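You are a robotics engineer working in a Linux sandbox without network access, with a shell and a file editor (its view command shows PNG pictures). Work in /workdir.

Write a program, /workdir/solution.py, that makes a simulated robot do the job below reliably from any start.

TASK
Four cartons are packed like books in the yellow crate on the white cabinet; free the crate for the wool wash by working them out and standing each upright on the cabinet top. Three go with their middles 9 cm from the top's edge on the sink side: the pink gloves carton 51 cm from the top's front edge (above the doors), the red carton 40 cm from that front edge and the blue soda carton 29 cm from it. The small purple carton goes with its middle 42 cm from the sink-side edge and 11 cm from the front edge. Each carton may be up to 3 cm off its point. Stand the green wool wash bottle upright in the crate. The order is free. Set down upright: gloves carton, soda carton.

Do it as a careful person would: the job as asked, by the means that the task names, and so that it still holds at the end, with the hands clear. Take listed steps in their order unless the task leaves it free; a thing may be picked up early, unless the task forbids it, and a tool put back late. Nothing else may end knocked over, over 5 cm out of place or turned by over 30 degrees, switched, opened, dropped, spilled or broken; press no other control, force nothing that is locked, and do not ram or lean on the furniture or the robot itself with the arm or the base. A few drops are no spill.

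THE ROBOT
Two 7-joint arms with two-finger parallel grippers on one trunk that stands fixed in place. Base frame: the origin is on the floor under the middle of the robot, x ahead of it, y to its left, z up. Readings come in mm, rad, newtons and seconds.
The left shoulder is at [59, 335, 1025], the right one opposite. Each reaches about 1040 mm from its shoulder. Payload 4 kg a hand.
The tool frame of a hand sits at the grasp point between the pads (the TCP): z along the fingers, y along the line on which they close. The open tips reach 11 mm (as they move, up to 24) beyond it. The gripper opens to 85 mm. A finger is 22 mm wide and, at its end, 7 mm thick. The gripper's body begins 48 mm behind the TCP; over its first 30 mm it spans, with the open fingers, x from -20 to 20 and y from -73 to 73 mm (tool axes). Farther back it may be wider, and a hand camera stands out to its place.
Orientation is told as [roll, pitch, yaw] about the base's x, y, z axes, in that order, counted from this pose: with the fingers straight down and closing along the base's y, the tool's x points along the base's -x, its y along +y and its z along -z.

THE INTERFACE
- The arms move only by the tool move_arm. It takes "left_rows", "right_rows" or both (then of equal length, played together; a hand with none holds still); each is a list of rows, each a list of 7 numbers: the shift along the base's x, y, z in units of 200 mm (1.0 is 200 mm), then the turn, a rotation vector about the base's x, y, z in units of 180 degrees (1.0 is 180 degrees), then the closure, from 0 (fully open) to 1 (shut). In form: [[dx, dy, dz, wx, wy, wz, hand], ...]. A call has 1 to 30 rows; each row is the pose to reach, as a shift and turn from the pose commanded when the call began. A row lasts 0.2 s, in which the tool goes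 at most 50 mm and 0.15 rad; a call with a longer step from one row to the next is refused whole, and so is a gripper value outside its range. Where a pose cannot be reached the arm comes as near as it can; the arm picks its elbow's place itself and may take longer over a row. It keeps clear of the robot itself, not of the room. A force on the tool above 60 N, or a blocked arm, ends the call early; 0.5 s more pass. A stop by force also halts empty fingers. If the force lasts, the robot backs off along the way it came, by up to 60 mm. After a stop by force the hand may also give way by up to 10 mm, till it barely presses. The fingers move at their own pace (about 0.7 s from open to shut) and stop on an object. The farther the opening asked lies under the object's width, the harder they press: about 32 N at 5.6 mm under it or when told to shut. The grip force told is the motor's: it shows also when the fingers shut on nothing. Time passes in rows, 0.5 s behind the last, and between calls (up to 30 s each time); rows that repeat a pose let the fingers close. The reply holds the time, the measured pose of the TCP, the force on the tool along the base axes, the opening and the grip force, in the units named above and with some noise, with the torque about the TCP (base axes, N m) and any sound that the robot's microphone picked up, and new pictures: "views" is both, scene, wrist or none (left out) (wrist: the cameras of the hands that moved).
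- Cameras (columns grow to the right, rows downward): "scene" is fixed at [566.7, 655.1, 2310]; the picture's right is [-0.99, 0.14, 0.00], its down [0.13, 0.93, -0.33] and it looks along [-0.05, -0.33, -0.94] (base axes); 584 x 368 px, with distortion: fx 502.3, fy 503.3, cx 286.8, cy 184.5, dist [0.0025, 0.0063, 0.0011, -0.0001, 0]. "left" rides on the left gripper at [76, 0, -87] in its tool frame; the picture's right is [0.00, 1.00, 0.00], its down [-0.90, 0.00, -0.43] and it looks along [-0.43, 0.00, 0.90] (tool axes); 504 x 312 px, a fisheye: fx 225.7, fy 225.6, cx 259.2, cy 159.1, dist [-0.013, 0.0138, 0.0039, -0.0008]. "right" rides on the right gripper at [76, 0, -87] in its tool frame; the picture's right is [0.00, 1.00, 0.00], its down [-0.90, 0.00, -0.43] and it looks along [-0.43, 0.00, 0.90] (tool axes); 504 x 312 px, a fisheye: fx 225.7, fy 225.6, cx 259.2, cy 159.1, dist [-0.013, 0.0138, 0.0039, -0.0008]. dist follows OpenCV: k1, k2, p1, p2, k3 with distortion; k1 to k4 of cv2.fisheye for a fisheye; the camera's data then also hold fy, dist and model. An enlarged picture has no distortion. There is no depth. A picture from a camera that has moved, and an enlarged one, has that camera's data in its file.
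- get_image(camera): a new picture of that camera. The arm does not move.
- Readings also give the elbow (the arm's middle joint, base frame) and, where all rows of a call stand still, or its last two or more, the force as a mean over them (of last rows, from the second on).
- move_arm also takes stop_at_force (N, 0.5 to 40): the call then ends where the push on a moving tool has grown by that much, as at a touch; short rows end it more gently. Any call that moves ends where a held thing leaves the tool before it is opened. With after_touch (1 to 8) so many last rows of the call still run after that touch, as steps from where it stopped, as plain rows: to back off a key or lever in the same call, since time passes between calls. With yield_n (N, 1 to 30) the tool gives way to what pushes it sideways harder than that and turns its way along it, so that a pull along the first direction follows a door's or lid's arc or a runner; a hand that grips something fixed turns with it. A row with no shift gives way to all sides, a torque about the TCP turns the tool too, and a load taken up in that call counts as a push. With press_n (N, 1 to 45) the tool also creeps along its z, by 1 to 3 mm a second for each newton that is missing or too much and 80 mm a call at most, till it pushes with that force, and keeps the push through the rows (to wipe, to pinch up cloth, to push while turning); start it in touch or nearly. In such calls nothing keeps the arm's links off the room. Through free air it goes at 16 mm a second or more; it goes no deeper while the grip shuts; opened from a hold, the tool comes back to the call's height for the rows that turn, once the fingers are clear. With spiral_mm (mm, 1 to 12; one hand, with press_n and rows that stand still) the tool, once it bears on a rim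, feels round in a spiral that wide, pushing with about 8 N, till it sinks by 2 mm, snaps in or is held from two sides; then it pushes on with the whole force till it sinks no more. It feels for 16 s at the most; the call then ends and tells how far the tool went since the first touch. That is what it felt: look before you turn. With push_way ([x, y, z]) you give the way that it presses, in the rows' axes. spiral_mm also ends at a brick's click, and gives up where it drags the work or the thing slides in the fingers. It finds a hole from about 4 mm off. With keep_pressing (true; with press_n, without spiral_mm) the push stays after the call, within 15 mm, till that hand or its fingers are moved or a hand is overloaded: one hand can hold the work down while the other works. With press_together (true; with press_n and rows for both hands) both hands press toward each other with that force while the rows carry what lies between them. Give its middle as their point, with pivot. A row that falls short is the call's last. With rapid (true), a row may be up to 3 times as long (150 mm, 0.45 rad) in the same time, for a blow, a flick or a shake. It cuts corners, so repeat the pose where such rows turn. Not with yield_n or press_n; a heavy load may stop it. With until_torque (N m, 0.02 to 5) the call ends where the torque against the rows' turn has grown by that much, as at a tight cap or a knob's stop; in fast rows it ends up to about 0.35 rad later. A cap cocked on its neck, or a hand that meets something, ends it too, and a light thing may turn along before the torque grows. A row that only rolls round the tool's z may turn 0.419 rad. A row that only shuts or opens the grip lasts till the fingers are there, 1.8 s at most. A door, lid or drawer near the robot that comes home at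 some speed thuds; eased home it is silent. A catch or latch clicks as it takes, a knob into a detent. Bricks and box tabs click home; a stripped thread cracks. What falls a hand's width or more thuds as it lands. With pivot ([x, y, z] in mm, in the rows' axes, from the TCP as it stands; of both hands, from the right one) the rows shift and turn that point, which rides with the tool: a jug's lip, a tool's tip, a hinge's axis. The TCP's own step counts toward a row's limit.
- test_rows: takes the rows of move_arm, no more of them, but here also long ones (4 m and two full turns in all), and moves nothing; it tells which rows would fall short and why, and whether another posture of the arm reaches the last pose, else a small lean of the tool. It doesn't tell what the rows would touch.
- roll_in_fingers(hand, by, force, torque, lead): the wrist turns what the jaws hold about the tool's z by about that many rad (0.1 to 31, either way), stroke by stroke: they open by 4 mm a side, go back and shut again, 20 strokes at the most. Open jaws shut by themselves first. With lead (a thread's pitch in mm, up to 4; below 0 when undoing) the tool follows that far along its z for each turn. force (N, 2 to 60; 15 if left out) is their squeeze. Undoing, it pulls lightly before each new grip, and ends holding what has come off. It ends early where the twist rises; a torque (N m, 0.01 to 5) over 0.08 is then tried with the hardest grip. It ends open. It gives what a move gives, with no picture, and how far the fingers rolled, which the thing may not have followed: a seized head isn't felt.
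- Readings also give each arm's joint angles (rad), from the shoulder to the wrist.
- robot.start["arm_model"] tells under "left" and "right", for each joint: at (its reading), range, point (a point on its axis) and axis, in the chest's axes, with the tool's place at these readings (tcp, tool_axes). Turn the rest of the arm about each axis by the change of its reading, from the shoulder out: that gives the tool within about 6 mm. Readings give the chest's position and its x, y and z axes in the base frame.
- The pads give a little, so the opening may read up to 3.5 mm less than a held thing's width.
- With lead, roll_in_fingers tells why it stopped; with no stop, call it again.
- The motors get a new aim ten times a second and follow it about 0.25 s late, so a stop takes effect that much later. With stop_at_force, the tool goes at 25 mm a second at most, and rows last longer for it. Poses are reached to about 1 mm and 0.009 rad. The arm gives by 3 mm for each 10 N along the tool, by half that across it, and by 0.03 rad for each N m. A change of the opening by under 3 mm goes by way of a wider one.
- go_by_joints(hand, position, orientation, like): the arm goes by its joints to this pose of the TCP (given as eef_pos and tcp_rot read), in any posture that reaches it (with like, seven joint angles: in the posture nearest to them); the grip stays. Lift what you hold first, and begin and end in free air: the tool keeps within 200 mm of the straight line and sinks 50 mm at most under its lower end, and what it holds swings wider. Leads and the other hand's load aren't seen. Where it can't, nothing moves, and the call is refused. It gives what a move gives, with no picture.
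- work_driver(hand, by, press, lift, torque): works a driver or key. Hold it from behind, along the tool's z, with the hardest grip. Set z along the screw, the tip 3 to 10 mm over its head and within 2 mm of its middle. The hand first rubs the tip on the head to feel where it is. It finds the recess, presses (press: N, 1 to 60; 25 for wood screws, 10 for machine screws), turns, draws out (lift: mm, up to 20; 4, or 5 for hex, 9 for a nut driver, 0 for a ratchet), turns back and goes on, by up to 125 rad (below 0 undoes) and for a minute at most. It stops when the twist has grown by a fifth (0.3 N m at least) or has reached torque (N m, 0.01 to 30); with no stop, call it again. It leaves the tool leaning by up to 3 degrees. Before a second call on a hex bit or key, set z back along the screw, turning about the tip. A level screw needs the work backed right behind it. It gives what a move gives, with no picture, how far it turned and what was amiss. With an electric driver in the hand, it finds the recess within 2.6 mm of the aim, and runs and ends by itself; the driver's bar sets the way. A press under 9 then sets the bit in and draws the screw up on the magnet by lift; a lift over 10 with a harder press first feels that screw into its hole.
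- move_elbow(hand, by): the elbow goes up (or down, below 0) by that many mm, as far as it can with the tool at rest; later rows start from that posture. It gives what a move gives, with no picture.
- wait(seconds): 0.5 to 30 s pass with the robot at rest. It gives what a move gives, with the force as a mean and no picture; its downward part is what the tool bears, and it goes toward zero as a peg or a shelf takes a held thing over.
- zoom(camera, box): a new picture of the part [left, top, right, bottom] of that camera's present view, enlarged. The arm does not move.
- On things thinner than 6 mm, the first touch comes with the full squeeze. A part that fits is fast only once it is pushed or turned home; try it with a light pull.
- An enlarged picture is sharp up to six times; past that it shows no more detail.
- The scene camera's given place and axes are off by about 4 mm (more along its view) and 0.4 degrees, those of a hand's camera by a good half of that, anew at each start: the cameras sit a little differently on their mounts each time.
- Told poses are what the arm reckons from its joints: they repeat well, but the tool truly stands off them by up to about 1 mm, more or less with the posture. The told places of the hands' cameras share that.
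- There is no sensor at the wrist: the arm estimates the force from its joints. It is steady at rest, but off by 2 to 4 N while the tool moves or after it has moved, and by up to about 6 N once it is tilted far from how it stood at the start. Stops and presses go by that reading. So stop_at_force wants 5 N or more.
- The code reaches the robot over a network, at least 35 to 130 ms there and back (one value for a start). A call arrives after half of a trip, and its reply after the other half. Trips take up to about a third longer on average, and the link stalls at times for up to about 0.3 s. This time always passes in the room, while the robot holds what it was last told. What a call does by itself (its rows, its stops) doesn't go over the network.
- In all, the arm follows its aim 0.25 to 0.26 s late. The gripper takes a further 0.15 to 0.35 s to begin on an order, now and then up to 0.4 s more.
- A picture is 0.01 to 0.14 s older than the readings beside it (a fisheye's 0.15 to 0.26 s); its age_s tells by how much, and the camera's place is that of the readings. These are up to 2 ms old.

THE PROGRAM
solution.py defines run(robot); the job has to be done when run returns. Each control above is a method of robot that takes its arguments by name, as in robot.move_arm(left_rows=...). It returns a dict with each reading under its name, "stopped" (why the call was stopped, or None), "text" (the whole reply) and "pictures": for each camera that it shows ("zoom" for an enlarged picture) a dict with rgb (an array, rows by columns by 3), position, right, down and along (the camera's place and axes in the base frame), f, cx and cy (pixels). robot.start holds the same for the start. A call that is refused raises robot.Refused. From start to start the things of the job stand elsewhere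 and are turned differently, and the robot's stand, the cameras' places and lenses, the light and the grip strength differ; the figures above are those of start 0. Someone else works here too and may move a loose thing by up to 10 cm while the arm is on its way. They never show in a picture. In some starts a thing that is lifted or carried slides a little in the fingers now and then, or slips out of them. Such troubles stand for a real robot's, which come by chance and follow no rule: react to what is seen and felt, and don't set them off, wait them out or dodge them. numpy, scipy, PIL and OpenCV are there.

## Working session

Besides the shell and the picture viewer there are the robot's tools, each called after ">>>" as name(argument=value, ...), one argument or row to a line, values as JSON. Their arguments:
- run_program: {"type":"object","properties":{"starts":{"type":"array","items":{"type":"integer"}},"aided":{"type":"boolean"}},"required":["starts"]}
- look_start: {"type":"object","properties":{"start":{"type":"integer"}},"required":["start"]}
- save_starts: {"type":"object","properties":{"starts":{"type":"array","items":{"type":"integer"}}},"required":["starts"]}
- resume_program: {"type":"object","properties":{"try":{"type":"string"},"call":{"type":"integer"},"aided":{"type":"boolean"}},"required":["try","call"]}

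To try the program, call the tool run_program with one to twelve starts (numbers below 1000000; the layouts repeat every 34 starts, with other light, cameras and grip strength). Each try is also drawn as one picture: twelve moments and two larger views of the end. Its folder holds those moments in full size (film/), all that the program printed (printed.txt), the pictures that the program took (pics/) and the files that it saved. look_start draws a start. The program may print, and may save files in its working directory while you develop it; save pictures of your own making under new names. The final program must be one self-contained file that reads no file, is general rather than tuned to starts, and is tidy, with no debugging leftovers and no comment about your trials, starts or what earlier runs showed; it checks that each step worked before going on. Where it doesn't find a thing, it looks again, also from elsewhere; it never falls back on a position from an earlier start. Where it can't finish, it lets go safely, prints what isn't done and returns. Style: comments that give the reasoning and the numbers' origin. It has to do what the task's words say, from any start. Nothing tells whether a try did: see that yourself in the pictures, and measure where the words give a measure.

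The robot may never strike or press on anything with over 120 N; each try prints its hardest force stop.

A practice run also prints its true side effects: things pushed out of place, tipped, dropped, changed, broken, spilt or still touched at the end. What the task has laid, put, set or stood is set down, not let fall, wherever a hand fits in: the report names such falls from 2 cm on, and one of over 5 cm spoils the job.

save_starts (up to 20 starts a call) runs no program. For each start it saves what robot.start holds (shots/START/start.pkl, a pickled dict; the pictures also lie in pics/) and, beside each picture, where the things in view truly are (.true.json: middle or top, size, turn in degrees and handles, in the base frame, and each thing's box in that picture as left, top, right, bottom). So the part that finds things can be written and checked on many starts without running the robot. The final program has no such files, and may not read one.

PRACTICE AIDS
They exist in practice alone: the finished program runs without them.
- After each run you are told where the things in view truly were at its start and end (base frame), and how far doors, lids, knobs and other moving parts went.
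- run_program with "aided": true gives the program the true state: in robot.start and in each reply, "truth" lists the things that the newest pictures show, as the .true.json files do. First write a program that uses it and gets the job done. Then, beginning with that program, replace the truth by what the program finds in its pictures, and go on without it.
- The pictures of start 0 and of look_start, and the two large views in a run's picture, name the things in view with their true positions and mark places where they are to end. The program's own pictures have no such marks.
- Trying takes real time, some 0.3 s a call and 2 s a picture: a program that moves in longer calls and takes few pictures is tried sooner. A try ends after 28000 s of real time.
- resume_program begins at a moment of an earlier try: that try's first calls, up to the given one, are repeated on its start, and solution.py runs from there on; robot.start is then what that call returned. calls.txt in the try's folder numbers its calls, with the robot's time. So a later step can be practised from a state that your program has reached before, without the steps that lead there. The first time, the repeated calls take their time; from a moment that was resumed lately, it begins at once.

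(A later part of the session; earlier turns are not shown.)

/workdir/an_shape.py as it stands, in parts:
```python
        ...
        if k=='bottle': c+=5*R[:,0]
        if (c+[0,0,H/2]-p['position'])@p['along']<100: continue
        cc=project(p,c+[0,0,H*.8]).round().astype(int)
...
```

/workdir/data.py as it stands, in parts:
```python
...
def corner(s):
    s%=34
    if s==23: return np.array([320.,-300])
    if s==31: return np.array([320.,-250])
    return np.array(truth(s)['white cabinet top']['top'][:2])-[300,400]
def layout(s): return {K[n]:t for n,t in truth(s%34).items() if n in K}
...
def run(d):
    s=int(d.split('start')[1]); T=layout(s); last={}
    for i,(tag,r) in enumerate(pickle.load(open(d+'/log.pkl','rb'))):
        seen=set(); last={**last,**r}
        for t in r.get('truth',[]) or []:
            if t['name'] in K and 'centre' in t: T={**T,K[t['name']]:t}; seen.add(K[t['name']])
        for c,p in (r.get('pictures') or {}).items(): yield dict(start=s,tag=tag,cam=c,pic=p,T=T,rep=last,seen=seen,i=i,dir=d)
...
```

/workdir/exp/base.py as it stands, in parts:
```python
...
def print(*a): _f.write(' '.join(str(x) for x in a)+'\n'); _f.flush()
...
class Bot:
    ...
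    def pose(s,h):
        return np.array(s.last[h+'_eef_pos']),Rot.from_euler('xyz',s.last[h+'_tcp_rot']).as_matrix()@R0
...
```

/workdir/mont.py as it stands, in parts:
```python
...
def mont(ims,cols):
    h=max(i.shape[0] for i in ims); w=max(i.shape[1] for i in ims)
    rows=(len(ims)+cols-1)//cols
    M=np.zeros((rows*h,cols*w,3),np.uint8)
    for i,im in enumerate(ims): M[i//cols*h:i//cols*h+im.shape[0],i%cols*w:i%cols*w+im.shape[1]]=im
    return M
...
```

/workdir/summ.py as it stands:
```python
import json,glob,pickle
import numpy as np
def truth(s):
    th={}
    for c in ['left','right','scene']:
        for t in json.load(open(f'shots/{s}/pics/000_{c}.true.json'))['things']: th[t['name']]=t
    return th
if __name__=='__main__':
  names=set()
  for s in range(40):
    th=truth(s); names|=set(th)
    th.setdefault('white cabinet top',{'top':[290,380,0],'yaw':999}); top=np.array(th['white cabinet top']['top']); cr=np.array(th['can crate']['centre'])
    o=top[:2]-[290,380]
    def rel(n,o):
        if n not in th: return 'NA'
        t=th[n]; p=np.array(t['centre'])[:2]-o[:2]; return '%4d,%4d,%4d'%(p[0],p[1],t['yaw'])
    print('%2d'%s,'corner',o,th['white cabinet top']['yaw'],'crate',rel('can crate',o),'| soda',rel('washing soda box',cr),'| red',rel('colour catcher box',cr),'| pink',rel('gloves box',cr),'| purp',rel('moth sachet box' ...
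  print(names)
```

View /workdir/v/a.png

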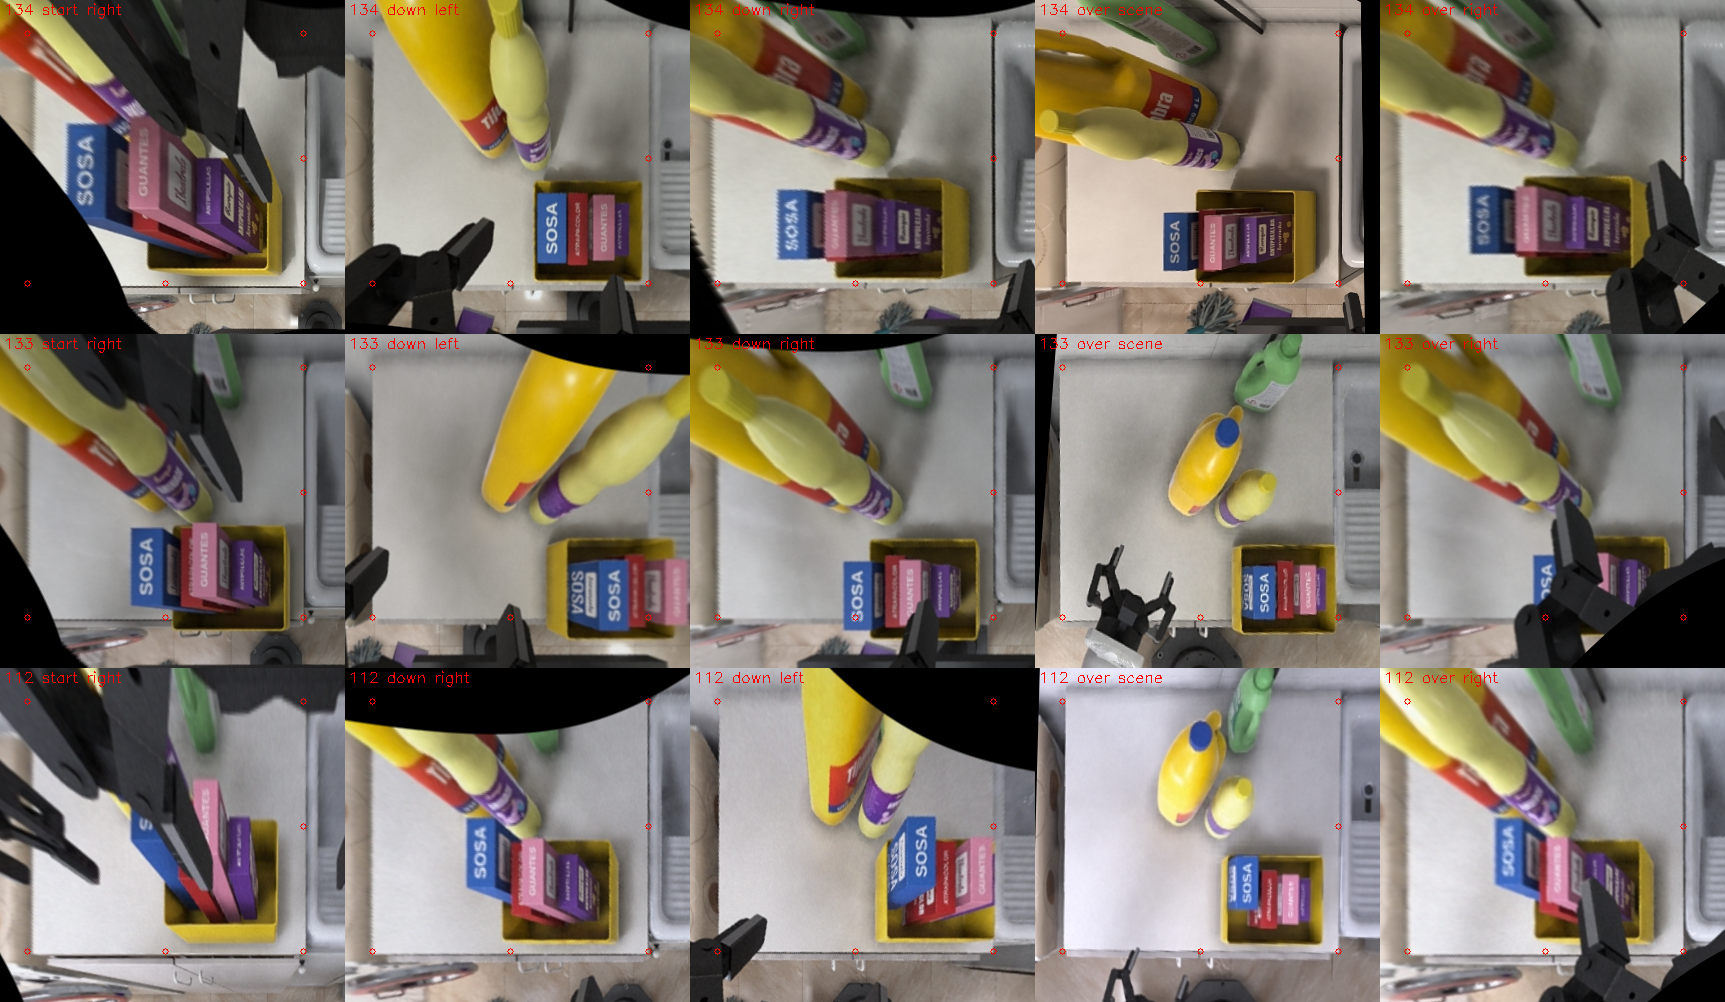

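```bash
mkdir -p /workdir/src && cd /workdir && cat > src/a_model.py <<'E'
"""Empties the yellow crate onto the cabinet top and stands the wool wash in it.

The things are found by fitting their shapes to their colours in the pictures.
Grasps and paths are then searched in that model of the room, and each step is
checked by the finger gap, the force and a new picture. Lengths are in mm and
in the base frame, angles in degrees unless rad is written.
"""
import copy
import itertools

import cv2
import numpy as np
from scipy.sparse.csgraph import dijkstra
from scipy.spatial.transform import Rotation

# ------------------------------------------------------------------ the room
# Sizes of the furniture and of the things were measured in the cameras'
# pictures. Where each of them stands is found anew in every run.

TOP = 870.0                   # height of the cabinet top
TOP_SIZE = (600.0, 800.0)     # front edge to back, sink side to far side
FLOOR = 4.0                   # thickness of the crate's floor
RIM = 90.0                    # height of the crate

# The task's points: mm from the front edge, mm from the sink-side edge.
GOALS = {"pink": (510, 90), "red": (400, 90), "blue": (290, 90), "purple": (110, 420)}
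GOAL_TOLERANCE = 30.0

# Ranges of hue (degrees) and saturation after white balance. The least
# saturation is about half the paint's, so that outlines fall on mid-edge.
COLOURS = {
    "pink": ((315, 349), (0.17, 0.52)),
    "red": ((347, 372), (0.48, 1.0)),
    "blue": ((203, 236), (0.35, 1.0)),
    "purple": ((252, 300), (0.27, 1.0)),
    "green": ((82, 145), (0.17, 1.0)),
    "lemon": ((52, 72), (0.22, 0.8)),
    "yellow": ((36, 52), (0.5, 1.0)),
}

UP = np.array([0.0, 0.0, 1.0])


class Stuck(Exception):
    """A step cannot be done; the message says why."""


def about_z(degrees):
    """Rotation matrix, or matrices, about the vertical."""
    return Rotation.from_rotvec(np.radians(degrees)[..., None] * UP).as_matrix()


def wrap(degrees, period=360.0):
    """The equivalent angle nearest to zero."""
    return (degrees + period / 2) % period - period / 2


def slab(length, width, low, high, radius=0.0, x=0.0, y=0.0):
    """An upright box with rounded side edges: middle, half sizes, radius."""
    return (np.array([x, y, (low + high) / 2]),
            np.array([length, width, high - low]) / 2, radius)


def disc(diameter, low, high, x=0.0, y=0.0):
    return slab(diameter, diameter, low, high, diameter / 2, x, y)


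def block(x0, x1, y0, y1, low, high):
    return slab(x1 - x0, y1 - y0, low, high, 0.0, (x0 + x1) / 2, (y0 + y1) / 2)


def slab_distance(points, slabs):
    """Signed distance from points to the nearest of the slabs."""
    least = np.inf
    for middle, half, radius in slabs:
        x, y, z = np.moveaxis(np.abs(points - middle) - half + [radius, radius, 0], -1, 0)
        side = (np.hypot(np.maximum(x, 0), np.maximum(y, 0))
                + np.minimum(np.maximum(x, y), 0) - radius)
        least = np.minimum(least, np.hypot(np.maximum(side, 0), np.maximum(z, 0))
                           + np.minimum(np.maximum(side, z), 0))
    return least


class Thing:
    """A rigid shape made of slabs. Its frame sits in the middle of its foot, x along its length."""

    def __init__(self, name, slabs, colour=None, may_show=(), outline=None):
        self.name, self.slabs = name, slabs
        self.outline = outline or slabs      # the shape as a camera sees it
        self.colour = colour
        self.may_show = may_show             # colours of its labels or contents
        self.low = np.min([middle - half for middle, half, _ in slabs], axis=0)
        self.high = np.max([middle + half for middle, half, _ in slabs], axis=0)
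        self.size = self.high - self.low
        self.place, self.turn = None, np.eye(3)
        self.skins = {}

    def at(self, place, turn):
        """The same thing in another pose."""
        other = copy.copy(self)
        other.place, other.turn = np.asarray(place, float), turn
        return other

    @property
    def middle(self):
        return self.place + self.turn[:, 2] * self.high[2] / 2

    @property
    def yaw(self):
        return np.degrees(np.arctan2(self.turn[1, 0], self.turn[0, 0]))

    @property
    def lean(self):
        return np.degrees(np.arccos(np.clip(self.turn[2, 2], -1, 1)))

    def distance(self, points, within=150.0):
        """Signed distance to the surface, cut off at `within` to save work."""
        local = (points - self.place) @ self.turn
        near = np.all((local > self.low - within) & (local < self.high + within), axis=-1)
        result = np.full(near.shape, within)
        result[near] = np.minimum(slab_distance(local[near], self.slabs), within)
        return result

    def skin(self, step):
        """Points on the outline about `step` apart, and their normals scaled by their area."""
        if step not in self.skins:
            count = np.maximum(np.round(self.size / step).astype(int), 2)
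            cell = self.size / count
            cells = np.moveaxis(np.indices(count + 2), 0, -1)
            inside = slab_distance(self.low + (cells - 0.5) * cell, self.outline) < 0
            points, areas = [], []
            for axis, way in enumerate(np.eye(3)):
                faces = np.argwhere(np.diff(inside, axis=axis))
                points.append(self.low + (faces - 0.5 + way / 2) * cell)
                areas.append(np.full(len(faces), cell.prod() / cell[axis]))
            points, areas = np.vstack(points), np.concatenate(areas)
            normals = np.stack([slab_distance(points + way, self.outline)
                                - slab_distance(points - way, self.outline)
                                for way in np.eye(3)], axis=-1)
            normals /= np.linalg.norm(normals, axis=1, keepdims=True) + 1e-9
            points -= slab_distance(points, self.outline)[:, None] * normals
            # A staircase of cell faces has |nx| + |ny| + |nz| times the true area.
            areas /= np.maximum(np.abs(normals).sum(axis=1), 1)
            self.skins[step] = points, normals * areas[:, None]
        return self.skins[step]


def catalogue():
    """The loose things on the cabinet, by the names used in this program."""
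    def carton(name, colour, length, width, height):
        return Thing(name, [slab(length, width, 0, height)], colour)

    crate_walls = [slab(200, 260, 0, FLOOR),
                   slab(4, 260, 0, RIM, x=-98), slab(4, 260, 0, RIM, x=98),
                   slab(200, 4, 0, RIM, y=-128), slab(200, 4, 0, RIM, y=128)]
    return {
        "crate": Thing("crate", crate_walls, "yellow", tuple(GOALS),
                       outline=[slab(200, 260, 0, RIM, 10)]),
        "jug": Thing("bleach jug", [slab(189, 117, 0, 260, 45), slab(165, 105, 0, 300, 45),
                                    slab(125, 88, 0, 325, 40), disc(70, 0, 343),
                                    disc(46, 0, 368)], "yellow", ("red", "blue", "lemon")),
        "ammonia": Thing("ammonia bottle", [disc(86, 0, 255), disc(68, 0, 278), disc(48, 0, 295),
                                            disc(34, 0, 321)], "lemon", ("purple", "yellow")),
        # The wool wash's frame is on the axis of its cap, which has a wider collar.
        "bottle": Thing("wool wash bottle", [slab(114, 70, 0, 185, 30), slab(98, 66, 0, 205, 30),
                                             slab(80, 60, 0, 220, 28), slab(62, 54, 0, 234, 26),
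                                             disc(48, 0, 250), disc(34, 0, 281)], "green"),
        "pink": carton("pink gloves carton", "pink", 100, 40, 180),
        "blue": carton("blue soda carton", "blue", 110, 55, 170),
        "red": carton("red carton", "red", 120, 40, 150),
        "purple": carton("purple carton", "purple", 90, 40, 140),
    }


def fixtures():
    """What is built in round the cabinet, from the top's front corner on the sink side."""
    return [Thing(name, slabs) for name, slabs in {
        "cabinet and sink": [block(-30, 630, -470, 800, -200, 0)],
        "wall": [block(625, 900, -700, 1200, -200, 1000)],
        "gas pipe": [disc(24, 0, 430, 605, 235), block(580, 630, 210, 260, 225, 265),
                     block(550, 630, -330, 250, 395, 455)],
        "switch": [block(608, 630, 450, 570, 190, 290)],
        "wall box": [block(458, 630, 100, 365, 483, 630)],
        "shelf": [block(380, 630, -500, 900, 730, 1000)],
        "tap": [block(430, 630, -290, -90, 100, 240)],
        "partition": [block(-90, 630, -610, -455, -200, 250)],
    }.items()]


E
cat > src/b_vision.py <<'E'
# -------------------------------------------------------------------- seeing

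def ramp(values, zero, one):
    """0 at `zero`, 1 at `one`, straight between them and level beyond."""
    return np.clip((values - zero) / (one - zero), 0, 1)


class View:
    """One picture with its camera."""

    def __init__(self, picture):
        self.picture = picture
        self.eye = np.array(picture["position"], float)
        self.axes = np.array([picture[key] for key in ("right", "down", "along")], float).T
        rgb = picture["rgb"].astype(np.float32) / 255
        # Wall, top and sink are grey, so the greyish pixels show the colour cast.
        high, low = rgb.max(axis=2), rgb.min(axis=2)
        grey = rgb[(high > 0.27) & (high < 0.98) & (high - low < 0.22 * high)]
        if len(grey):
            rgb /= np.median(grey / grey.mean(axis=1, keepdims=True), axis=0)
        self.hue, self.saturation, self.value = cv2.split(cv2.cvtColor(rgb, cv2.COLOR_RGB2HSV))
        self.maps = {}

    def pixels(self, seen):
        """Columns and rows of points given in the camera's axes, by OpenCV's lens models."""
        p = self.picture
        x, y, z = np.moveaxis(seen, -1, 0)
        off_axis = np.hypot(x, y) + 1e-6
        k = [float(value) for value in p.get("dist", np.zeros(5))]
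        if p.get("model") == "fisheye":
            r = np.arctan2(off_axis, z)
            terms = k[:4]
        else:
            r = np.minimum(off_axis / np.maximum(z, 1e-3), 2.0)
            terms = [k[0], k[1], k[4]]
        scale = r * (1 + sum(term * (r * r) ** (i + 1) for i, term in enumerate(terms))) / off_axis
        return ((float(p["cx"]) + float(p["f"]) * scale * x).astype(np.float32),
                (float(p["cy"]) + float(p.get("fy", p["f"])) * scale * y).astype(np.float32))

    def mask(self, colour):
        (first, last), (least, most) = COLOURS[colour]
        return (((self.hue - first) % 360 <= last - first) & (self.saturation >= least)
                & (self.saturation <= most) & (self.value > 0.12))

    def evidence(self, thing, blur):
        """For each pixel, how much it speaks for (+1) or against (-1) the thing being there."""
        key = thing.name, blur
        if key not in self.maps and blur:
            self.maps[key] = cv2.GaussianBlur(self.evidence(thing, 0), (0, 0), blur)
        elif key not in self.maps:
            # Plain background rules it out. Another coloured thing may stand in front of it,
            # so that counts less, and the black gripper says nothing.
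            votes = -ramp(self.value, 0.18, 0.32)
            for colour in COLOURS:
                votes[self.mask(colour)] = 0.0 if colour in thing.may_show else -0.35
            own = self.mask(thing.colour).astype(np.uint8)
            rims = cv2.findContours(own, cv2.RETR_EXTERNAL, cv2.CHAIN_APPROX_SIMPLE)[0]
            votes[cv2.drawContours(own, rims, -1, 1, cv2.FILLED) > 0] = 1.0    # print included
            self.maps[key] = votes.astype(np.float32)
        return self.maps[key]

    def votes(self, thing, places, turns, step):
        """For each pose and surface point: the evidence there and the solid angle it covers."""
        points, normals = (part.astype(np.float32) for part in thing.skin(step))
        eyes = np.einsum("nji,nj->ni", turns, self.eye - places).astype(np.float32)
        seen = (points - eyes[:, None]) @ (turns.transpose(0, 2, 1) @ self.axes).astype(np.float32)
        facing = np.maximum(eyes @ normals.T - (points * normals).sum(axis=1), 0)
        angles = facing / np.einsum("nij,nij->ni", seen, seen) ** 1.5
        # The map is blurred to the spacing of the points, or their sum would be bumpy.
        spacing = step * self.picture["f"] / np.linalg.norm(self.eye - places.mean(axis=0) - 100 * UP)
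        blur = max(round(0.9 * spacing) / 2, 0.5)
        return cv2.remap(self.evidence(thing, blur), *self.pixels(seen), cv2.INTER_LINEAR), angles


def agreement(thing, views, places, turns, step):
    """The evidence summed over the thing's silhouettes, for each of the poses."""
    total = np.zeros(len(places))
    for view, first in itertools.product(views, range(0, len(places), 1000)):
        part = slice(first, first + 1000)
        votes, angles = view.votes(thing, places[part], turns[part], step)
        # An arm may hide the thing altogether, so one view's "no" is limited.
        total[part] += np.maximum((votes * angles).sum(axis=1), -0.4 * angles.sum(axis=1))
    return total


def support(thing, views):
    """The share of the thing's silhouettes that shows its colour, and the share that denies it."""
    shown = denied = whole = 0.0
    for view in views:
        votes, angles = view.votes(thing, thing.place[None], thing.turn[None], 6)
        shown += (np.maximum(votes, 0) * angles).sum()
        denied += (ramp(-votes, 0.4, 1.0) * angles).sum()
        whole += angles.sum()
    return shown / whole, denied / whole


def refine(thing, views, freedoms, step, rounds=14):
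    """Pattern search for the pose that agrees best. Returns the agreement and the moved thing.

    Each freedom is a shift (mm) and a turn about the thing's middle (rad): the first stride.
    """
    freedoms = np.array(freedoms, float)
    pattern = np.array(list(itertools.product((0, -1, 1), repeat=len(freedoms))))
    pattern = pattern[np.abs(pattern).sum(axis=1) <= 2] @ freedoms
    for _ in range(rounds):
        turns = Rotation.from_rotvec(pattern[:, 3:]).as_matrix() @ thing.turn
        places = thing.middle + pattern[:, :3] - turns[:, :, 2] * thing.high[2] / 2
        scores = agreement(thing, views, places, turns, step)
        best = np.argmax(scores)
        thing = thing.at(places[best], turns[best])
        pattern *= 0.5 if best == 0 else 0.95
    return scores[best], thing


def on_a_level(shift, turn):
    """The freedoms of a thing that rests on the top."""
    return [[shift, 0, 0, 0, 0, 0], [0, shift, 0, 0, 0, 0], [0, 0, 0, 0, 0, np.radians(turn)]]


def search(thing, views, spots, turns, others=()):
    """The best fit among the given middles and orientations that leaves room for the others."""
    middles = np.repeat(spots, len(turns), axis=0)
    turns = np.tile(turns, (len(spots), 1, 1))
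    places = middles - turns[:, :, 2] * thing.high[2] / 2
    scores = agreement(thing, views, places, turns, 30)
    for other in others:
        scores[other.distance(middles) < 5] = -np.inf
    fits = []
    for _ in range(4):
        best = np.argmax(scores)
        fits.append(refine(thing.at(places[best], turns[best]), views, on_a_level(10, 12), 12, 10))
        alike = np.abs(np.einsum("ni,i->n", turns[:, :, 0], turns[best, :, 0])) > 0.8
        scores[alike & (np.linalg.norm(middles - middles[best], axis=1) < 45)] = -np.inf
    return refine(max(fits, key=lambda fit: fit[0])[1], views, on_a_level(3, 4), 6)


def grid(xs, ys, z):
    return np.array([(x, y, z) for x in xs for y in ys], float)


def find_top(views, crate):
    """The top's front corner on the sink side, its yaw, and how much of each of those edges shows.

    All views are mapped onto the top's plane. There its rectangle, which holds the crate, is
    laid where the pictures turn darker outward along its front, sink-side and far edges.
    """
    cell = 2.0
    depth, width = (int(side / cell) for side in TOP_SIZE)
    offsets = np.moveaxis(np.indices((2 * depth, 2 * width)), 0, -1) * cell - TOP_SIZE
    plane = np.dstack([offsets + crate.place[:2], np.full(offsets.shape[:2], TOP)])
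    steps = np.zeros((3, 2 * depth, 2 * width), np.float32)
    for view in views:
        where = view.pixels((plane - view.eye) @ view.axes)
        light = cv2.remap(np.log(view.value + 0.1), *where, cv2.INTER_LINEAR,
                          borderMode=cv2.BORDER_REPLICATE)
        plain = cv2.remap(ramp(view.saturation, 0.35, 0.25) * ramp(view.value, 0.2, 0.3),
                          *where, cv2.INTER_LINEAR)
        for step, (axis, inward) in zip(steps, ((0, 1), (1, 1), (1, -1))):
            smooth = cv2.GaussianBlur(light, (0, 0), sigmaX=(3, 0.7)[axis], sigmaY=(0.7, 3)[axis])
            rise = inward * np.gradient(smooth, axis=axis)
            step += np.tanh(rise / 0.06) * np.roll(plain, -4 * inward, axis)
    best = (-np.inf,)
    for yaw in np.arange(-10, 10.1, 0.25):
        warp = cv2.getRotationMatrix2D((width, depth), -yaw, 1.0)
        front, sink, far = (cv2.warpAffine(step, warp, step.shape[::-1]) for step in steps)
        front, sink, far = front.cumsum(axis=1), sink.cumsum(axis=0), far.cumsum(axis=0)
        front = (front[:, width:] - front[:, :width])[:depth]
        sink, far = (sink[depth:] - sink[:depth])[:, :width], (far[depth:] - far[:depth])[:, width:]
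        score = front + sink + 0.5 * far
        cell_of = np.unravel_index(np.argmax(score), score.shape)
        if score[cell_of] > best[0]:
            best = score[cell_of], offsets[cell_of], yaw, front[cell_of] / width, sink[cell_of] / depth
    _, offset, yaw, *shown = best
    turn = about_z(yaw)
    return np.append(crate.place[:2], TOP) + turn @ np.append(offset, 0), turn, min(shown)


E
cat > lib.py <<'E'
import glob
def load(last='z'):
    g={}
    exec(compile(''.join(open(f).read() for f in sorted(glob.glob('/workdir/src/*.py')) if f.split('/')[-1][0]<=last),'sol','exec'),g); return g
E
cat > t_survey.py <<'E'
import lib,sys,time; globals().update(lib.load('b'))
from data import *
def true_pose(k,t):
    yaw=t['yaw']+(90 if k=='crate' else 0); p=np.array([*t['centre'][:2],t['foot_top_z'][0]])
    if k=='bottle': p+=5*about_z(yaw)[:,0]
    return p,yaw
if __name__=='__main__':
  for d in sorted(glob.glob('runs/008*'))+['runs/007_start%d'%s for s in (102,109,112,116)]:
    D=[x for x in run(d) if x['tag'] in('down','over') or (x['tag']=='start' and x['cam']!='scene')]; s=D[0]['start']; T=layout(s)
    t0=time.time(); V=[View(x['pic']) for x in D]; C=catalogue(); out=[]; found=[]
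    for k,th in C.items():
        z=TOP+th.high[2]/2+(FLOOR if k in GOALS else 0)
        if k=='crate': spots=grid(np.arange(300,900,30),np.arange(-450,750,30),z)
        elif k in GOALS: spots=grid(np.arange(-80,81,15),np.arange(-110,111,10),0)+[*C['crate'].place[:2],z]
        else: spots=grid(np.arange(30,600,22),np.arange(30,800,22),0)+[*o[:2],z]
        sc,C[k]=search(th,V,spots,about_z(np.arange(0,180,30.) if k!='ammonia' else np.zeros(1)),found); found.append(C[k]) if k!='crate' else 0
        p,yaw=true_pose(k,T[k]); e=C[k].place-p
        out.append('%s %d,%d,%d (%.2f %.2f)'%(k[:3],*e[:2].round(),wrap(C[k].yaw-yaw,180) if k!='ammonia' else 0,*support(C[k],V)))
        if k=='crate':
            t1=time.time(); o,R,sh=find_top(V,C[k]); out.append('TOP %d,%d,%.2f sh%.1f %.1fs'%(*(o[:2]-corner(s)).round(),np.degrees(np.arcsin(R[1,0])),sh,time.time()-t1))
    print(s,'%.0fs'%(time.time()-t0),' | '.join(out),flush=True)
E
python3 t_survey.py
```

```text
108 5s cra 0,0,-1 (0.29 0.09) | TOP -6,0,0.00 sh1.4 1.1s | jug 9,10,12 (0.32 0.06) | amm 2,4,0 (0.42 0.05) | bot 2,5,13 (0.38 0.03) | pin 0,5,1 (0.37 0.12) | blu 1,3,0 (0.47 0.07) | red -47,-8,79 (0.24 0.07) | pur -2,3,0 (0.30 0.19)
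117 5s cra 0,-2,0 (0.32 0.09) | TOP -2,4,0.00 sh1.7 1.0s | jug 12,7,10 (0.25 0.07) | amm 0,1,0 (0.34 0.05) | bot -1,1,3 (0.19 0.03) | pin -2,1,3 (0.37 0.11) | blu 0,-3,0 (0.41 0.09) | red -43,-22,-87 (0.27 0.06) | pur -2,4,5 (0.33 0.16)
125 5s cra 1,0,0 (0.26 0.06) | TOP -1,2,0.00 sh1.4 0.9s | jug 7,4,4 (0.31 0.05) | amm 1,1,0 (0.43 0.06) | bot 9,2,-11 (0.20 0.09) | pin -1,0,0 (0.41 0.08) | blu 0,-3,-1 (0.48 0.05) | red -1,1,0 (0.28 0.09) | pur 1,1,0 (0.30 0.11)
133 5s cra 0,0,0 (0.26 0.07) | TOP -4,2,0.00 sh2.4 1.0s | jug 8,8,10 (0.38 0.08) | amm 0,0,0 (0.52 0.08) | bot 6,3,20 (0.22 0.08) | pin -1,0,0 (0.37 0.09) | blu -1,-1,0 (0.42 0.05) | red -57,-27,76 (0.12 0.05) | pur 0,2,-1 (0.29 0.13)
134 5s cra 3,0,0 (0.39 0.05) | TOP 1,2,0.00 sh2.2 1.0s | jug -3,-7,-24 (0.32 0.07) | amm 5,3,0 (0.47 0.07) | bot 0,-11,87 (0.25 0.04) | pin -1,-1,-2 (0.52 0.04) | blu -1,0,0 (0.51 0.06) | red -2,-1,0 (0.37 0.09) | pur 0,2,0 (0.44 0.04)
135 6s cra 0,-1,0 (0.30 0.08) | TOP -4,2,0.00 sh2.5 1.0s | jug 10,9,11 (0.29 0.06) | amm -1,3,0 (0.44 0.05) | bot 13,5,70 (0.20 0.04) | pin -2,2,1 (0.42 0.11) | blu -1,1,0 (0.55 0.05) | red -55,-12,87 (0.12 0.03) | pur -1,2,1 (0.36 0.14)
102 6s cra 1,1,0 (0.28 0.08) | TOP -1,4,0.00 sh2.4 1.1s | jug 8,7,21 (0.32 0.09) | amm 1,-1,0 (0.43 0.08) | bot -1,1,0 (0.33 0.06) | pin -1,1,0 (0.44 0.09) | blu -1,2,-3 (0.45 0.07) | red -48,9,84 (0.15 0.05) | pur 1,2,-2 (0.28 0.13)
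109 6s cra 2,-2,0 (0.31 0.09) | TOP -1,6,0.00 sh2.0 1.1s | jug 12,12,20 (0.28 0.06) | amm 3,1,0 (0.36 0.06) | bot 13,-3,-59 (0.19 0.04) | pin 0,1,1 (0.34 0.10) | blu 0,2,1 (0.42 0.10) | red -58,-9,-80 (0.14 0.03) | pur 2,5,3 (0.29 0.13)
112 5s cra 2,-3,0 (0.28 0.09) | TOP -4,1,0.00 sh2.5 1.1s | jug 13,11,25 (0.12 0.08) | amm 64,138,0 (0.33 0.04) | bot -3,2,8 (0.24 0.04) | pin -2,3,4 (0.37 0.09) | blu 1,-1,0 (0.49 0.08) | red -2,0,2 (0.26 0.10) | pur -1,2,3 (0.28 0.12)
116 5s cra 0,-2,0 (0.26 0.07) | TOP -2,2,0.00 sh2.6 0.9s | jug 5,5,13 (0.34 0.06) | amm 0,0,0 (0.42 0.06) | bot 0,-4,-13 (0.26 0.03) | pin -2,0,0 (0.36 0.10) | blu -1,1,0 (0.49 0.06) | red -61,-23,-83 (0.13 0.02) | pur -1,5,4 (0.25 0.13)
```

```bash
cd /workdir && sed -i 's/"lemon": ((52, 72), (0.22, 0.8)),/"lemon": ((50, 72), (0.22, 0.62)),/; s/"yellow": ((36, 52), (0.5, 1.0)),/"yellow": ((36, 62), (0.62, 1.0)),/' src/a_model.py && sed -i 's/else -0.35/else -0.12/' src/b_vision.py && cat > viz.py <<'E'
import cv2,numpy as np
PAL={'pink':(255,130,190),'red':(220,0,0),'blue':(0,60,255),'purple':(130,0,200),'green':(0,200,0),'lemon':(255,255,150),'yellow':(230,160,0)}
def masks(v):
    im=np.repeat((np.clip((v.value-0.18)/0.14,0,1)*110)[...,None],3,2).astype(np.uint8)
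    for c,col in PAL.items(): im[v.mask(c)]=col
    return im[...,::-1].copy()
def outline(im,v,th,col=(255,255,255),k=1):
    P=th.skin(4)[0]@th.turn.T+th.place; seen=(P-v.eye)@v.axes
    if seen[:,2].min()<5: seen=seen[seen[:,2]>5]
    if not len(seen): return
    u,w=v.pixels(seen); m=np.zeros(im.shape[:2],np.uint8); r=max(1,int(3*k*v.picture['f']/np.linalg.norm(th.middle-v.eye)))
    ok=(u*k>=0)&(w*k>=0)&(u*k<im.shape[1]-1)&(w*k<im.shape[0]-1); m[np.round(w[ok]*k).astype(int),np.round(u[ok]*k).astype(int)]=1
    m=cv2.morphologyEx(m,cv2.MORPH_CLOSE,np.ones((4*r+1,4*r+1),np.uint8)); cv2.drawContours(im,cv2.findContours(m,cv2.RETR_EXTERNAL,cv2.CHAIN_APPROX_SIMPLE)[0],-1,col,1)
E
python3 t_survey.py | cut -c1-230; python3 - <<'E'
import lib; globals().update(lib.load('b'))
from data import *; from viz import *; from mont import mont
ims=[]
for r in ['007_start112','008_start135','007_start109']:
    for x in run('runs/'+r):
        if x['tag']=='over': ims.append(masks(View(x['pic']))[:312,:504])
cv2.imwrite('v/a.png',mont(ims,3))
E
```

```text
108 5s cra 1,0,-1 (0.25 0.11) | TOP -7,0,0.00 sh1.4 1.0s | jug 11,11,14 (0.31 0.07) | amm 2,4,0 (0.41 0.05) | bot 2,5,13 (0.39 0.03) | pin -1,5,1 (0.37 0.09) | blu 1,2,0 (0.47 0.07) | red -46,-8,80 (0.25 0.06) | pur -2,3,1 (0.30 0
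117 5s cra 1,-1,0 (0.28 0.12) | TOP -1,3,0.00 sh1.7 0.9s | jug 13,8,11 (0.25 0.08) | amm 0,1,0 (0.34 0.05) | bot -3,1,3 (0.19 0.03) | pin -2,2,3 (0.38 0.09) | blu 0,-4,0 (0.41 0.08) | red -28,0,8 (0.25 0.04) | pur -1,5,5 (0.33 0.1
125 5s cra 1,1,0 (0.22 0.07) | TOP -1,1,0.00 sh1.4 1.0s | jug 9,5,5 (0.31 0.06) | amm 1,1,0 (0.41 0.06) | bot 8,2,-10 (0.20 0.09) | pin 0,0,0 (0.42 0.06) | blu 0,-4,0 (0.48 0.05) | red -2,2,1 (0.29 0.06) | pur 0,1,-1 (0.30 0.07)
133 5s cra 0,1,0 (0.21 0.09) | TOP -4,1,0.00 sh2.4 1.0s | jug 13,7,11 (0.37 0.09) | amm 0,0,0 (0.49 0.08) | bot 6,4,4 (0.23 0.07) | pin -1,0,0 (0.37 0.07) | blu -1,-1,0 (0.42 0.04) | red -2,1,0 (0.21 0.08) | pur 1,3,-2 (0.29 0.09)
134 5s cra 450,330,51 (0.48 0.09) | TOP -2,2,-0.25 sh2.2 1.0s | jug -7,-13,-41 (0.32 0.07) | amm 5,3,0 (0.43 0.06) | bot -1,-12,87 (0.25 0.04) | pin 631,469,30 (0.00 0.25) | blu 602,290,51 (0.10 0.12) | red 370,279,44 (0.09 0.06) 
135 5s cra 0,0,0 (0.25 0.10) | TOP -4,1,0.00 sh2.5 1.0s | jug 13,9,9 (0.28 0.07) | amm 0,3,0 (0.44 0.05) | bot 1,1,-6 (0.19 0.03) | pin -2,2,1 (0.43 0.09) | blu -1,1,0 (0.55 0.05) | red -55,-5,88 (0.13 0.02) | pur -2,2,1 (0.36 0.1
102 5s cra 440,206,67 (0.30 0.27) | TOP -2,5,0.00 sh2.4 1.0s | jug 12,10,23 (0.30 0.11) | amm 1,-2,0 (0.44 0.08) | bot -2,2,1 (0.33 0.05) | pin 593,135,-17 (0.00 0.22) | blu 590,25,-2 (0.05 0.21) | red 602,89,-17 (0.00 0.21) | pur
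109 5s cra 2,-2,0 (0.27 0.11) | TOP -1,6,0.00 sh2.0 1.0s | jug 15,13,21 (0.26 0.07) | amm 3,1,0 (0.37 0.05) | bot 6,3,4 (0.18 0.03) | pin -1,1,0 (0.34 0.08) | blu 0,2,1 (0.42 0.09) | red -53,-10,-87 (0.15 0.02) | pur 0,4,1 (0.29 0
112 5s cra 4,-2,0 (0.26 0.10) | TOP -4,2,0.00 sh2.7 1.0s | jug 16,16,29 (0.20 0.08) | amm 3,3,0 (0.27 0.05) | bot -4,2,8 (0.25 0.04) | pin -2,3,3 (0.37 0.09) | blu 0,0,0 (0.49 0.07) | red -2,0,3 (0.26 0.09) | pur -1,2,2 (0.28 0.10
116 5s cra 428,228,79 (0.37 0.17) | TOP -6,2,-0.25 sh2.6 1.0s | jug 10,9,20 (0.33 0.07) | amm 0,-1,0 (0.40 0.06) | bot 0,-3,-12 (0.26 0.04) | pin 562,133,39 (0.00 0.06) | blu 561,41,36 (0.05 0.05) | red 304,209,-11 (0.13 0.03) | p
```

View /workdir/v/a.png

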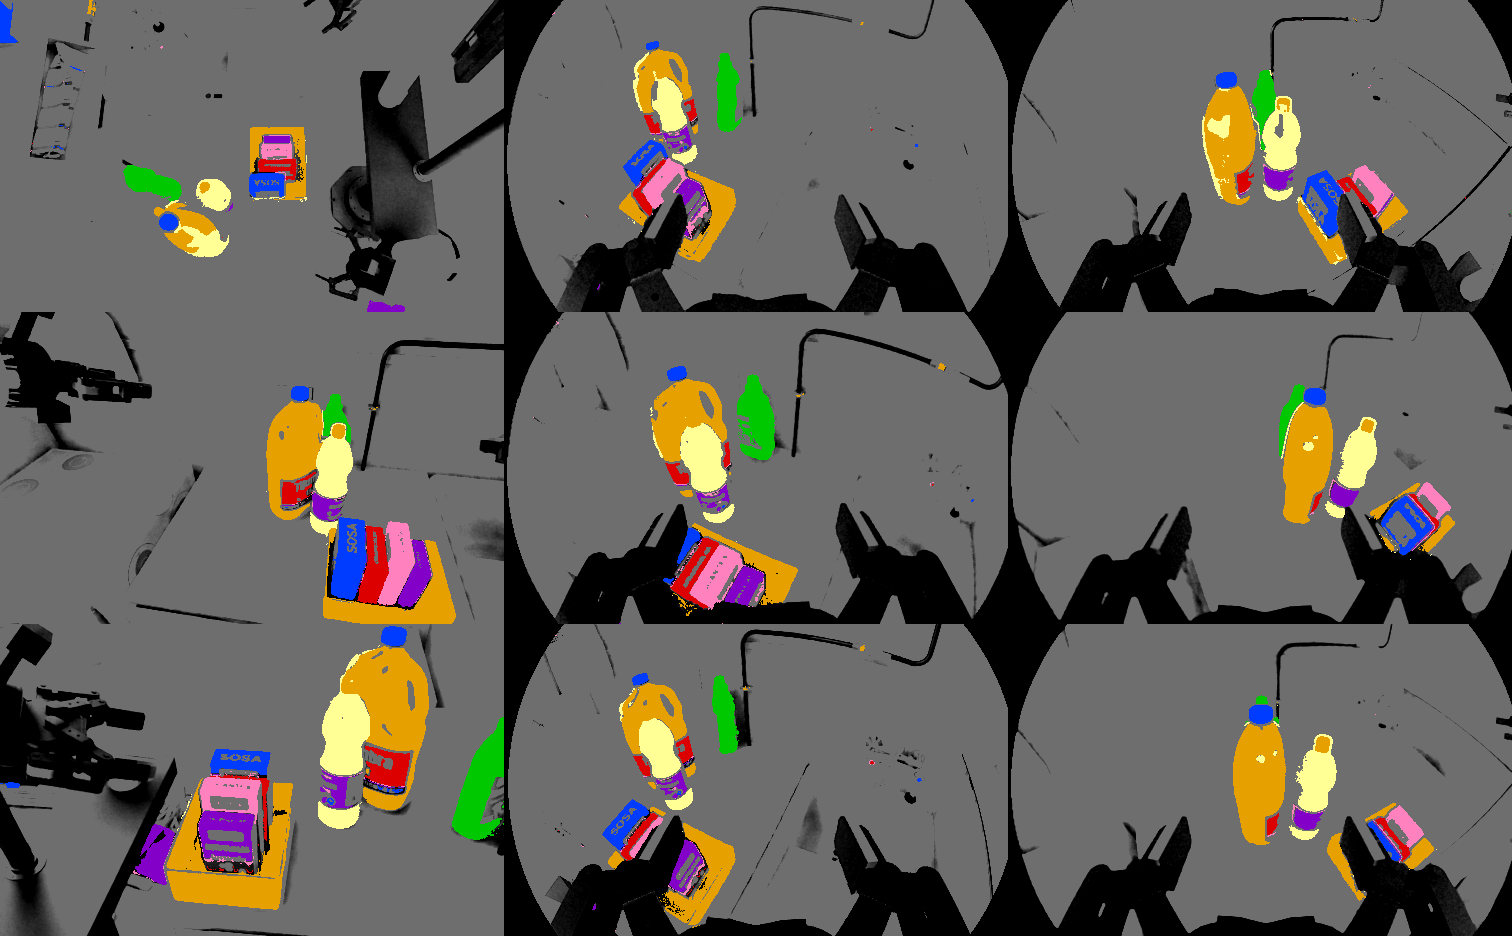

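```bash
cd /workdir && python3 - <<'E'
import re
s=open('src/a_model.py').read()
s=s.replace('''    def __init__(self, name, slabs, colour=None, may_show=(), outline=None):
        self.name, self.slabs = name, slabs
        self.outline = outline or slabs      # the shape as a camera sees it
        self.colour = colour
        self.may_show = may_show             # colours of its labels or contents
''','''    def __init__(self, name, slabs, colours=(), outline=None):
        self.name, self.slabs = name, slabs
        self.colours = colours               # of its body, then of its label and cap
        self.outline = outline or slabs      # the shape as a camera sees it
''')
s=s.replace('''        return Thing(name, [slab(length, width, 0, height)], colour)''','''        return Thing(name, [slab(length, width, 0, height)], [colour])''')
a=s.index('    return {\n        "crate"'); b=s.index('def fixtures')
s=s[:a]+'''    return {
        "ammonia": Thing("ammonia bottle", [disc(86, 0, 255), disc(68, 0, 278), disc(48, 0, 295),
                                            disc(34, 0, 321)], ["lemon", "purple"]),
        "jug": Thing("bleach jug", [slab(184, 115, 0, 260, 50), slab(160, 100, 0, 300, 48),
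                                    slab(120, 84, 0, 322, 40), disc(66, 0, 340),
                                    disc(46, 0, 368)], ["yellow", "red", "blue", "lemon"]),
        "crate": Thing("crate", crate_walls, ["yellow"], outline=[slab(200, 260, 0, RIM, 10)]),
        # The wool wash's frame is on the axis of its cap, which has a wider collar.
        "bottle": Thing("wool wash bottle", [slab(114, 70, 0, 185, 30), slab(98, 66, 0, 205, 30),
                                             slab(80, 60, 0, 220, 28), slab(62, 54, 0, 234, 26),
                                             disc(48, 0, 250), disc(34, 0, 281)], ["green"]),
        "pink": carton("pink gloves carton", "pink", 100, 40, 180),
        "blue": carton("blue soda carton", "blue", 110, 55, 170),
        "purple": carton("purple carton", "purple", 90, 40, 140),
        "red": carton("red carton", "red", 120, 40, 150),
    }


'''+s[b:]
open('src/a_model.py','w').write(s)
s=open('src/b_vision.py').read()
a=s.index('        self.maps = {}'); b=s.index('def on_a_level')
mid=s[s.index('    def pixels'):s.index('    def mask')]
s=s[:a]+'''        self.masks = {
            colour: (((self.hue - first) % 360 <= last - first) & (self.saturation >= least)
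                     & (self.saturation <= most) & (self.value > 0.12))
            for colour, ((first, last), (least, most)) in COLOURS.items()}
        # Closing takes in the seams of mixed colour between one thing and the next.
        self.coloured = filled(cv2.morphologyEx(self.mask(COLOURS).astype(np.uint8), cv2.MORPH_CLOSE,
                                                np.ones((5, 5), np.uint8)))

    def mask(self, colours):
        return np.any([self.masks[colour] for colour in colours], axis=0)

'''+mid+'''    def hull(self, thing):
        """The pixels that a thing of known pose covers, with a margin."""
        seen = (thing.skin(12)[0] @ thing.turn.T + thing.place - self.eye) @ self.axes
        canvas = np.zeros(self.value.shape, np.uint8)
        if (seen[:, 2] > 10).sum() > 2:
            corners = np.stack(self.pixels(seen[seen[:, 2] > 10]), axis=-1).round().astype(np.int32)
            cv2.fillConvexPoly(canvas, cv2.convexHull(corners), 1)
        return cv2.dilate(canvas, np.ones((7, 7), np.uint8)) > 0


class Evidence:
    """What some views say about where one thing is, given the other things already found."""

    def __init__(self, thing, views, others=(), unhidden=False):
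        self.thing, self.views, self.maps = thing, views, {}
        for view in views:
            # +1 on the thing's colour, print included, and -1 on plain background. The black
            # gripper says nothing, and other things say little, as they may stand in front.
            votes = -ramp(view.value, 0.18, 0.32)
            votes[view.coloured] = -1.0 if unhidden else -0.12
            votes[view.mask(thing.colours)] = 0.3
            votes[filled(view.mask(thing.colours[:1]))] = 1.0
            for other in others:
                shared = set(other.colours) & set(thing.colours)
                if shared:
                    votes[view.hull(other) & view.mask(shared)] = 0.0
            self.maps[view, 0] = votes.astype(np.float32)

    def votes(self, view, places, turns, step):
        """For each pose and surface point: the vote there and the solid angle it covers."""
        points, normals = (part.astype(np.float32) for part in self.thing.skin(step))
        eyes = np.einsum("nji,nj->ni", turns, view.eye - places).astype(np.float32)
        seen = (points - eyes[:, None]) @ (turns.transpose(0, 2, 1) @ view.axes).astype(np.float32)
        facing = np.maximum(eyes @ normals.T - (points * normals).sum(axis=1), 0)
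        ranges = np.einsum("nij,nij->ni", seen, seen) ** 0.5
        # The map is blurred to the spacing of the points, or their sum would be bumpy.
        blur = max(round(0.9 * step * view.picture["f"] / ranges.mean()) / 2, 0.5)
        if (view, blur) not in self.maps:
            self.maps[view, blur] = cv2.GaussianBlur(self.maps[view, 0], (0, 0), blur)
        votes = cv2.remap(self.maps[view, blur], *view.pixels(seen), cv2.INTER_LINEAR)
        return votes, facing / ranges ** 3

    def agreement(self, places, turns, step):
        """The votes summed over the thing's silhouettes, for each of the poses."""
        total = np.zeros(len(places))
        for view, first in itertools.product(self.views, range(0, len(places), 1000)):
            part = slice(first, first + 1000)
            votes, angles = self.votes(view, places[part], turns[part], step)
            # An arm may hide the thing altogether, so one view's "no" is limited.
            total[part] += np.maximum((votes * angles).sum(axis=1), -0.4 * angles.sum(axis=1))
        return total

    def support(self, thing):
        """The largest share of its silhouette that shows its colour in one view, and the share
        of all clear votes that are against it."""
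        most = shown = denied = 0.0
        for view in self.views:
            votes, angles = self.votes(view, thing.place[None], thing.turn[None], 5)
            yes = (angles * (votes > 0.5)).sum()
            most, shown = max(most, yes / (angles.sum() + 1e-9)), shown + yes
            denied += (angles * (votes < -0.7)).sum()
        return most, denied / (shown + denied + 1e-9)

    def refine(self, thing, freedoms, step, rounds=16):
        """Pattern search for the pose that agrees best. Returns the agreement and the moved thing.

        Each freedom is a shift (mm) and a turn about the thing's middle (rad): the first stride.
        """
        pattern = np.array(list(itertools.product((0, -1, 1), repeat=len(freedoms))))
        pattern = pattern[np.abs(pattern).sum(axis=1) <= 2] @ np.array(freedoms, float)
        for _ in range(rounds):
            turns = Rotation.from_rotvec(pattern[:, 3:]).as_matrix() @ thing.turn
            places = thing.middle + pattern[:, :3] - turns[:, :, 2] * thing.high[2] / 2
            scores = self.agreement(places, turns, step)
            best = np.argmax(scores)
            thing = thing.at(places[best], turns[best])
            pattern *= 0.5 if best == 0 else 0.95
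        return scores[best], thing

    def search(self, spots, turns, others=()):
        """The best fit near the given middles and orientations that leaves room for the others."""
        thing = self.thing
        middles, turns = np.repeat(spots, len(turns), axis=0), np.tile(turns, (len(spots), 1, 1))
        places = middles - turns[:, :, 2] * thing.high[2] / 2
        scores = self.agreement(places, turns, 30)
        core = middles[:, None] + turns[:, None, :, 0] * np.array([[-0.3], [0], [0.3]]) * thing.size[0]
        for other in others:
            scores[other.distance(core).min(axis=1) < 3] = -np.inf
        fits = []
        for _ in range(4):
            best = np.argmax(scores)
            fits.append(self.refine(thing.at(places[best], turns[best]), on_a_level(10, 12), 12, 10))
            alike = np.abs(turns[:, :, 0] @ turns[best, :, 0]) > 0.8
            scores[alike & (np.linalg.norm(middles - middles[best], axis=1) < 45)] = -np.inf
        return self.refine(max(fits, key=lambda fit: fit[0])[1], on_a_level(3, 4), 6)


'''+s[b:]
a=s.index('def search(thing'); b=s.index('def grid(')
s=s[:a]+s[b:]
s=s.replace('class View:','''def filled(mask):
    """The mask with its holes filled."""
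    mask = mask.astype(np.uint8)
    rims = cv2.findContours(mask, cv2.RETR_EXTERNAL, cv2.CHAIN_APPROX_SIMPLE)[0]
    return cv2.drawContours(mask, rims, -1, 1, cv2.FILLED) > 0


class View:''')
open('src/b_vision.py','w').write(s)
s=open('t_survey.py').read()
s=s.replace("if k=='crate': spots=grid(np.arange(300,900,30),np.arange(-450,750,30),z)","if k in('crate','ammonia','jug'): spots=grid(np.arange(300,1000,30),np.arange(-450,800,30),z)")
s=s.replace("sc,C[k]=search(th,V,spots,","E=Evidence(th,V,found); sc,C[k]=E.search(spots,").replace("found.append(C[k]) if k!='crate' else 0","found.append(C[k])").replace("support(C[k],V)","E.support(C[k])").replace("(%.2f %.2f)","(%.1f %.2f)")
open('t_survey.py','w').write(s)
E
sed -i 's/v.mask(c)/v.masks[c]/' viz.py; python3 t_survey.py | sed 's/ | /|/g'
```

```text
108 5s amm 2,5,0 (0.7 0.07)|jug -275,35,61 (0.1 0.92)|cra 1,-1,-1 (0.3 0.21)|TOP -7,-1,0.00 sh1.4 1.0s|bot 2,5,13 (0.9 0.05)|pin 0,6,0 (0.6 0.02)|blu -1,-2,2 (0.5 0.14)|pur -1,4,0 (0.7 0.03)|red -2,7,2 (0.4 0.10)
117 5s amm 0,1,0 (0.6 0.09)|jug 8,8,10 (0.7 0.15)|cra 1,-2,0 (0.9 0.18)|TOP -1,4,0.00 sh1.7 1.0s|bot -3,1,3 (0.9 0.12)|pin -2,2,1 (0.8 0.05)|blu -1,-6,2 (0.7 0.11)|pur -2,3,1 (0.8 0.01)|red -5,3,7 (0.5 0.07)
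125 5s amm 1,1,0 (0.6 0.10)|jug 4,5,4 (0.7 0.09)|cra 0,1,0 (0.4 0.13)|TOP -2,1,0.00 sh1.5 1.1s|bot 8,2,-9 (0.8 0.24)|pin 0,0,0 (0.8 0.02)|blu 0,-4,-1 (0.7 0.04)|pur 1,1,-1 (0.9 0.00)|red 0,1,0 (0.6 0.05)
133 5s amm 0,0,0 (0.6 0.10)|jug 7,7,10 (0.7 0.12)|cra -1,2,0 (0.3 0.18)|TOP -3,2,0.00 sh2.4 1.0s|bot 6,4,4 (0.9 0.26)|pin 0,1,0 (0.6 0.04)|blu -1,-2,0 (0.7 0.01)|pur 0,3,-1 (0.7 0.03)|red -2,1,0 (0.5 0.08)
134 5s amm 4,3,0 (0.6 0.06)|jug -5,-7,-24 (0.6 0.09)|cra 3,1,0 (0.4 0.12)|TOP -4,2,-0.50 sh2.4 1.0s|bot 4,1,-1 (0.9 0.11)|pin -1,-1,0 (0.7 0.00)|blu 0,-1,0 (1.0 0.01)|pur -1,2,1 (0.6 0.00)|red -1,-2,0 (0.9 0.00)
135 5s amm 0,3,0 (0.7 0.04)|jug 7,10,9 (0.7 0.11)|cra 1,1,0 (0.4 0.10)|TOP -3,2,0.00 sh2.5 1.1s|bot 2,1,2 (0.8 0.10)|pin -1,3,1 (0.7 0.00)|blu -1,0,0 (0.9 0.01)|pur -1,3,0 (0.9 0.00)|red -3,1,0 (0.7 0.00)
102 5s amm -1,-1,0 (0.6 0.11)|jug 4,6,16 (0.7 0.15)|cra 3,2,0 (0.3 0.21)|TOP -1,5,0.00 sh2.4 1.1s|bot -2,2,2 (0.8 0.16)|pin -2,1,-1 (0.6 0.08)|blu -1,1,-1 (0.8 0.06)|pur 0,3,-5 (0.6 0.08)|red -4,3,0 (0.5 0.11)
109 5s amm 3,1,0 (0.7 0.08)|jug 9,10,16 (0.7 0.13)|cra 2,-1,0 (0.4 0.17)|TOP -1,5,0.00 sh2.1 1.1s|bot 5,2,5 (0.8 0.14)|pin 0,1,-1 (0.6 0.07)|blu 0,1,1 (0.6 0.11)|pur 0,5,0 (0.8 0.00)|red -36,-27,-82 (0.3 0.03)
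112 5s amm 1,3,0 (0.7 0.06)|jug 7,12,20 (0.7 0.17)|cra 4,-2,0 (0.4 0.18)|TOP -2,2,0.00 sh2.7 1.1s|bot -5,1,10 (0.8 0.12)|pin -3,1,0 (0.6 0.13)|blu 1,-1,1 (0.8 0.06)|pur -2,2,0 (0.8 0.10)|red -3,0,2 (0.6 0.20)
116 5s amm 0,0,0 (0.6 0.10)|jug 5,8,14 (0.7 0.11)|cra 0,-2,0 (0.4 0.18)|TOP -5,2,-0.25 sh2.6 1.1s|bot 1,-2,-11 (0.9 0.15)|pin -2,1,0 (0.6 0.08)|blu -1,0,0 (0.9 0.06)|pur -1,4,0 (0.7 0.11)|red -5,2,2 (0.3 0.17)
```

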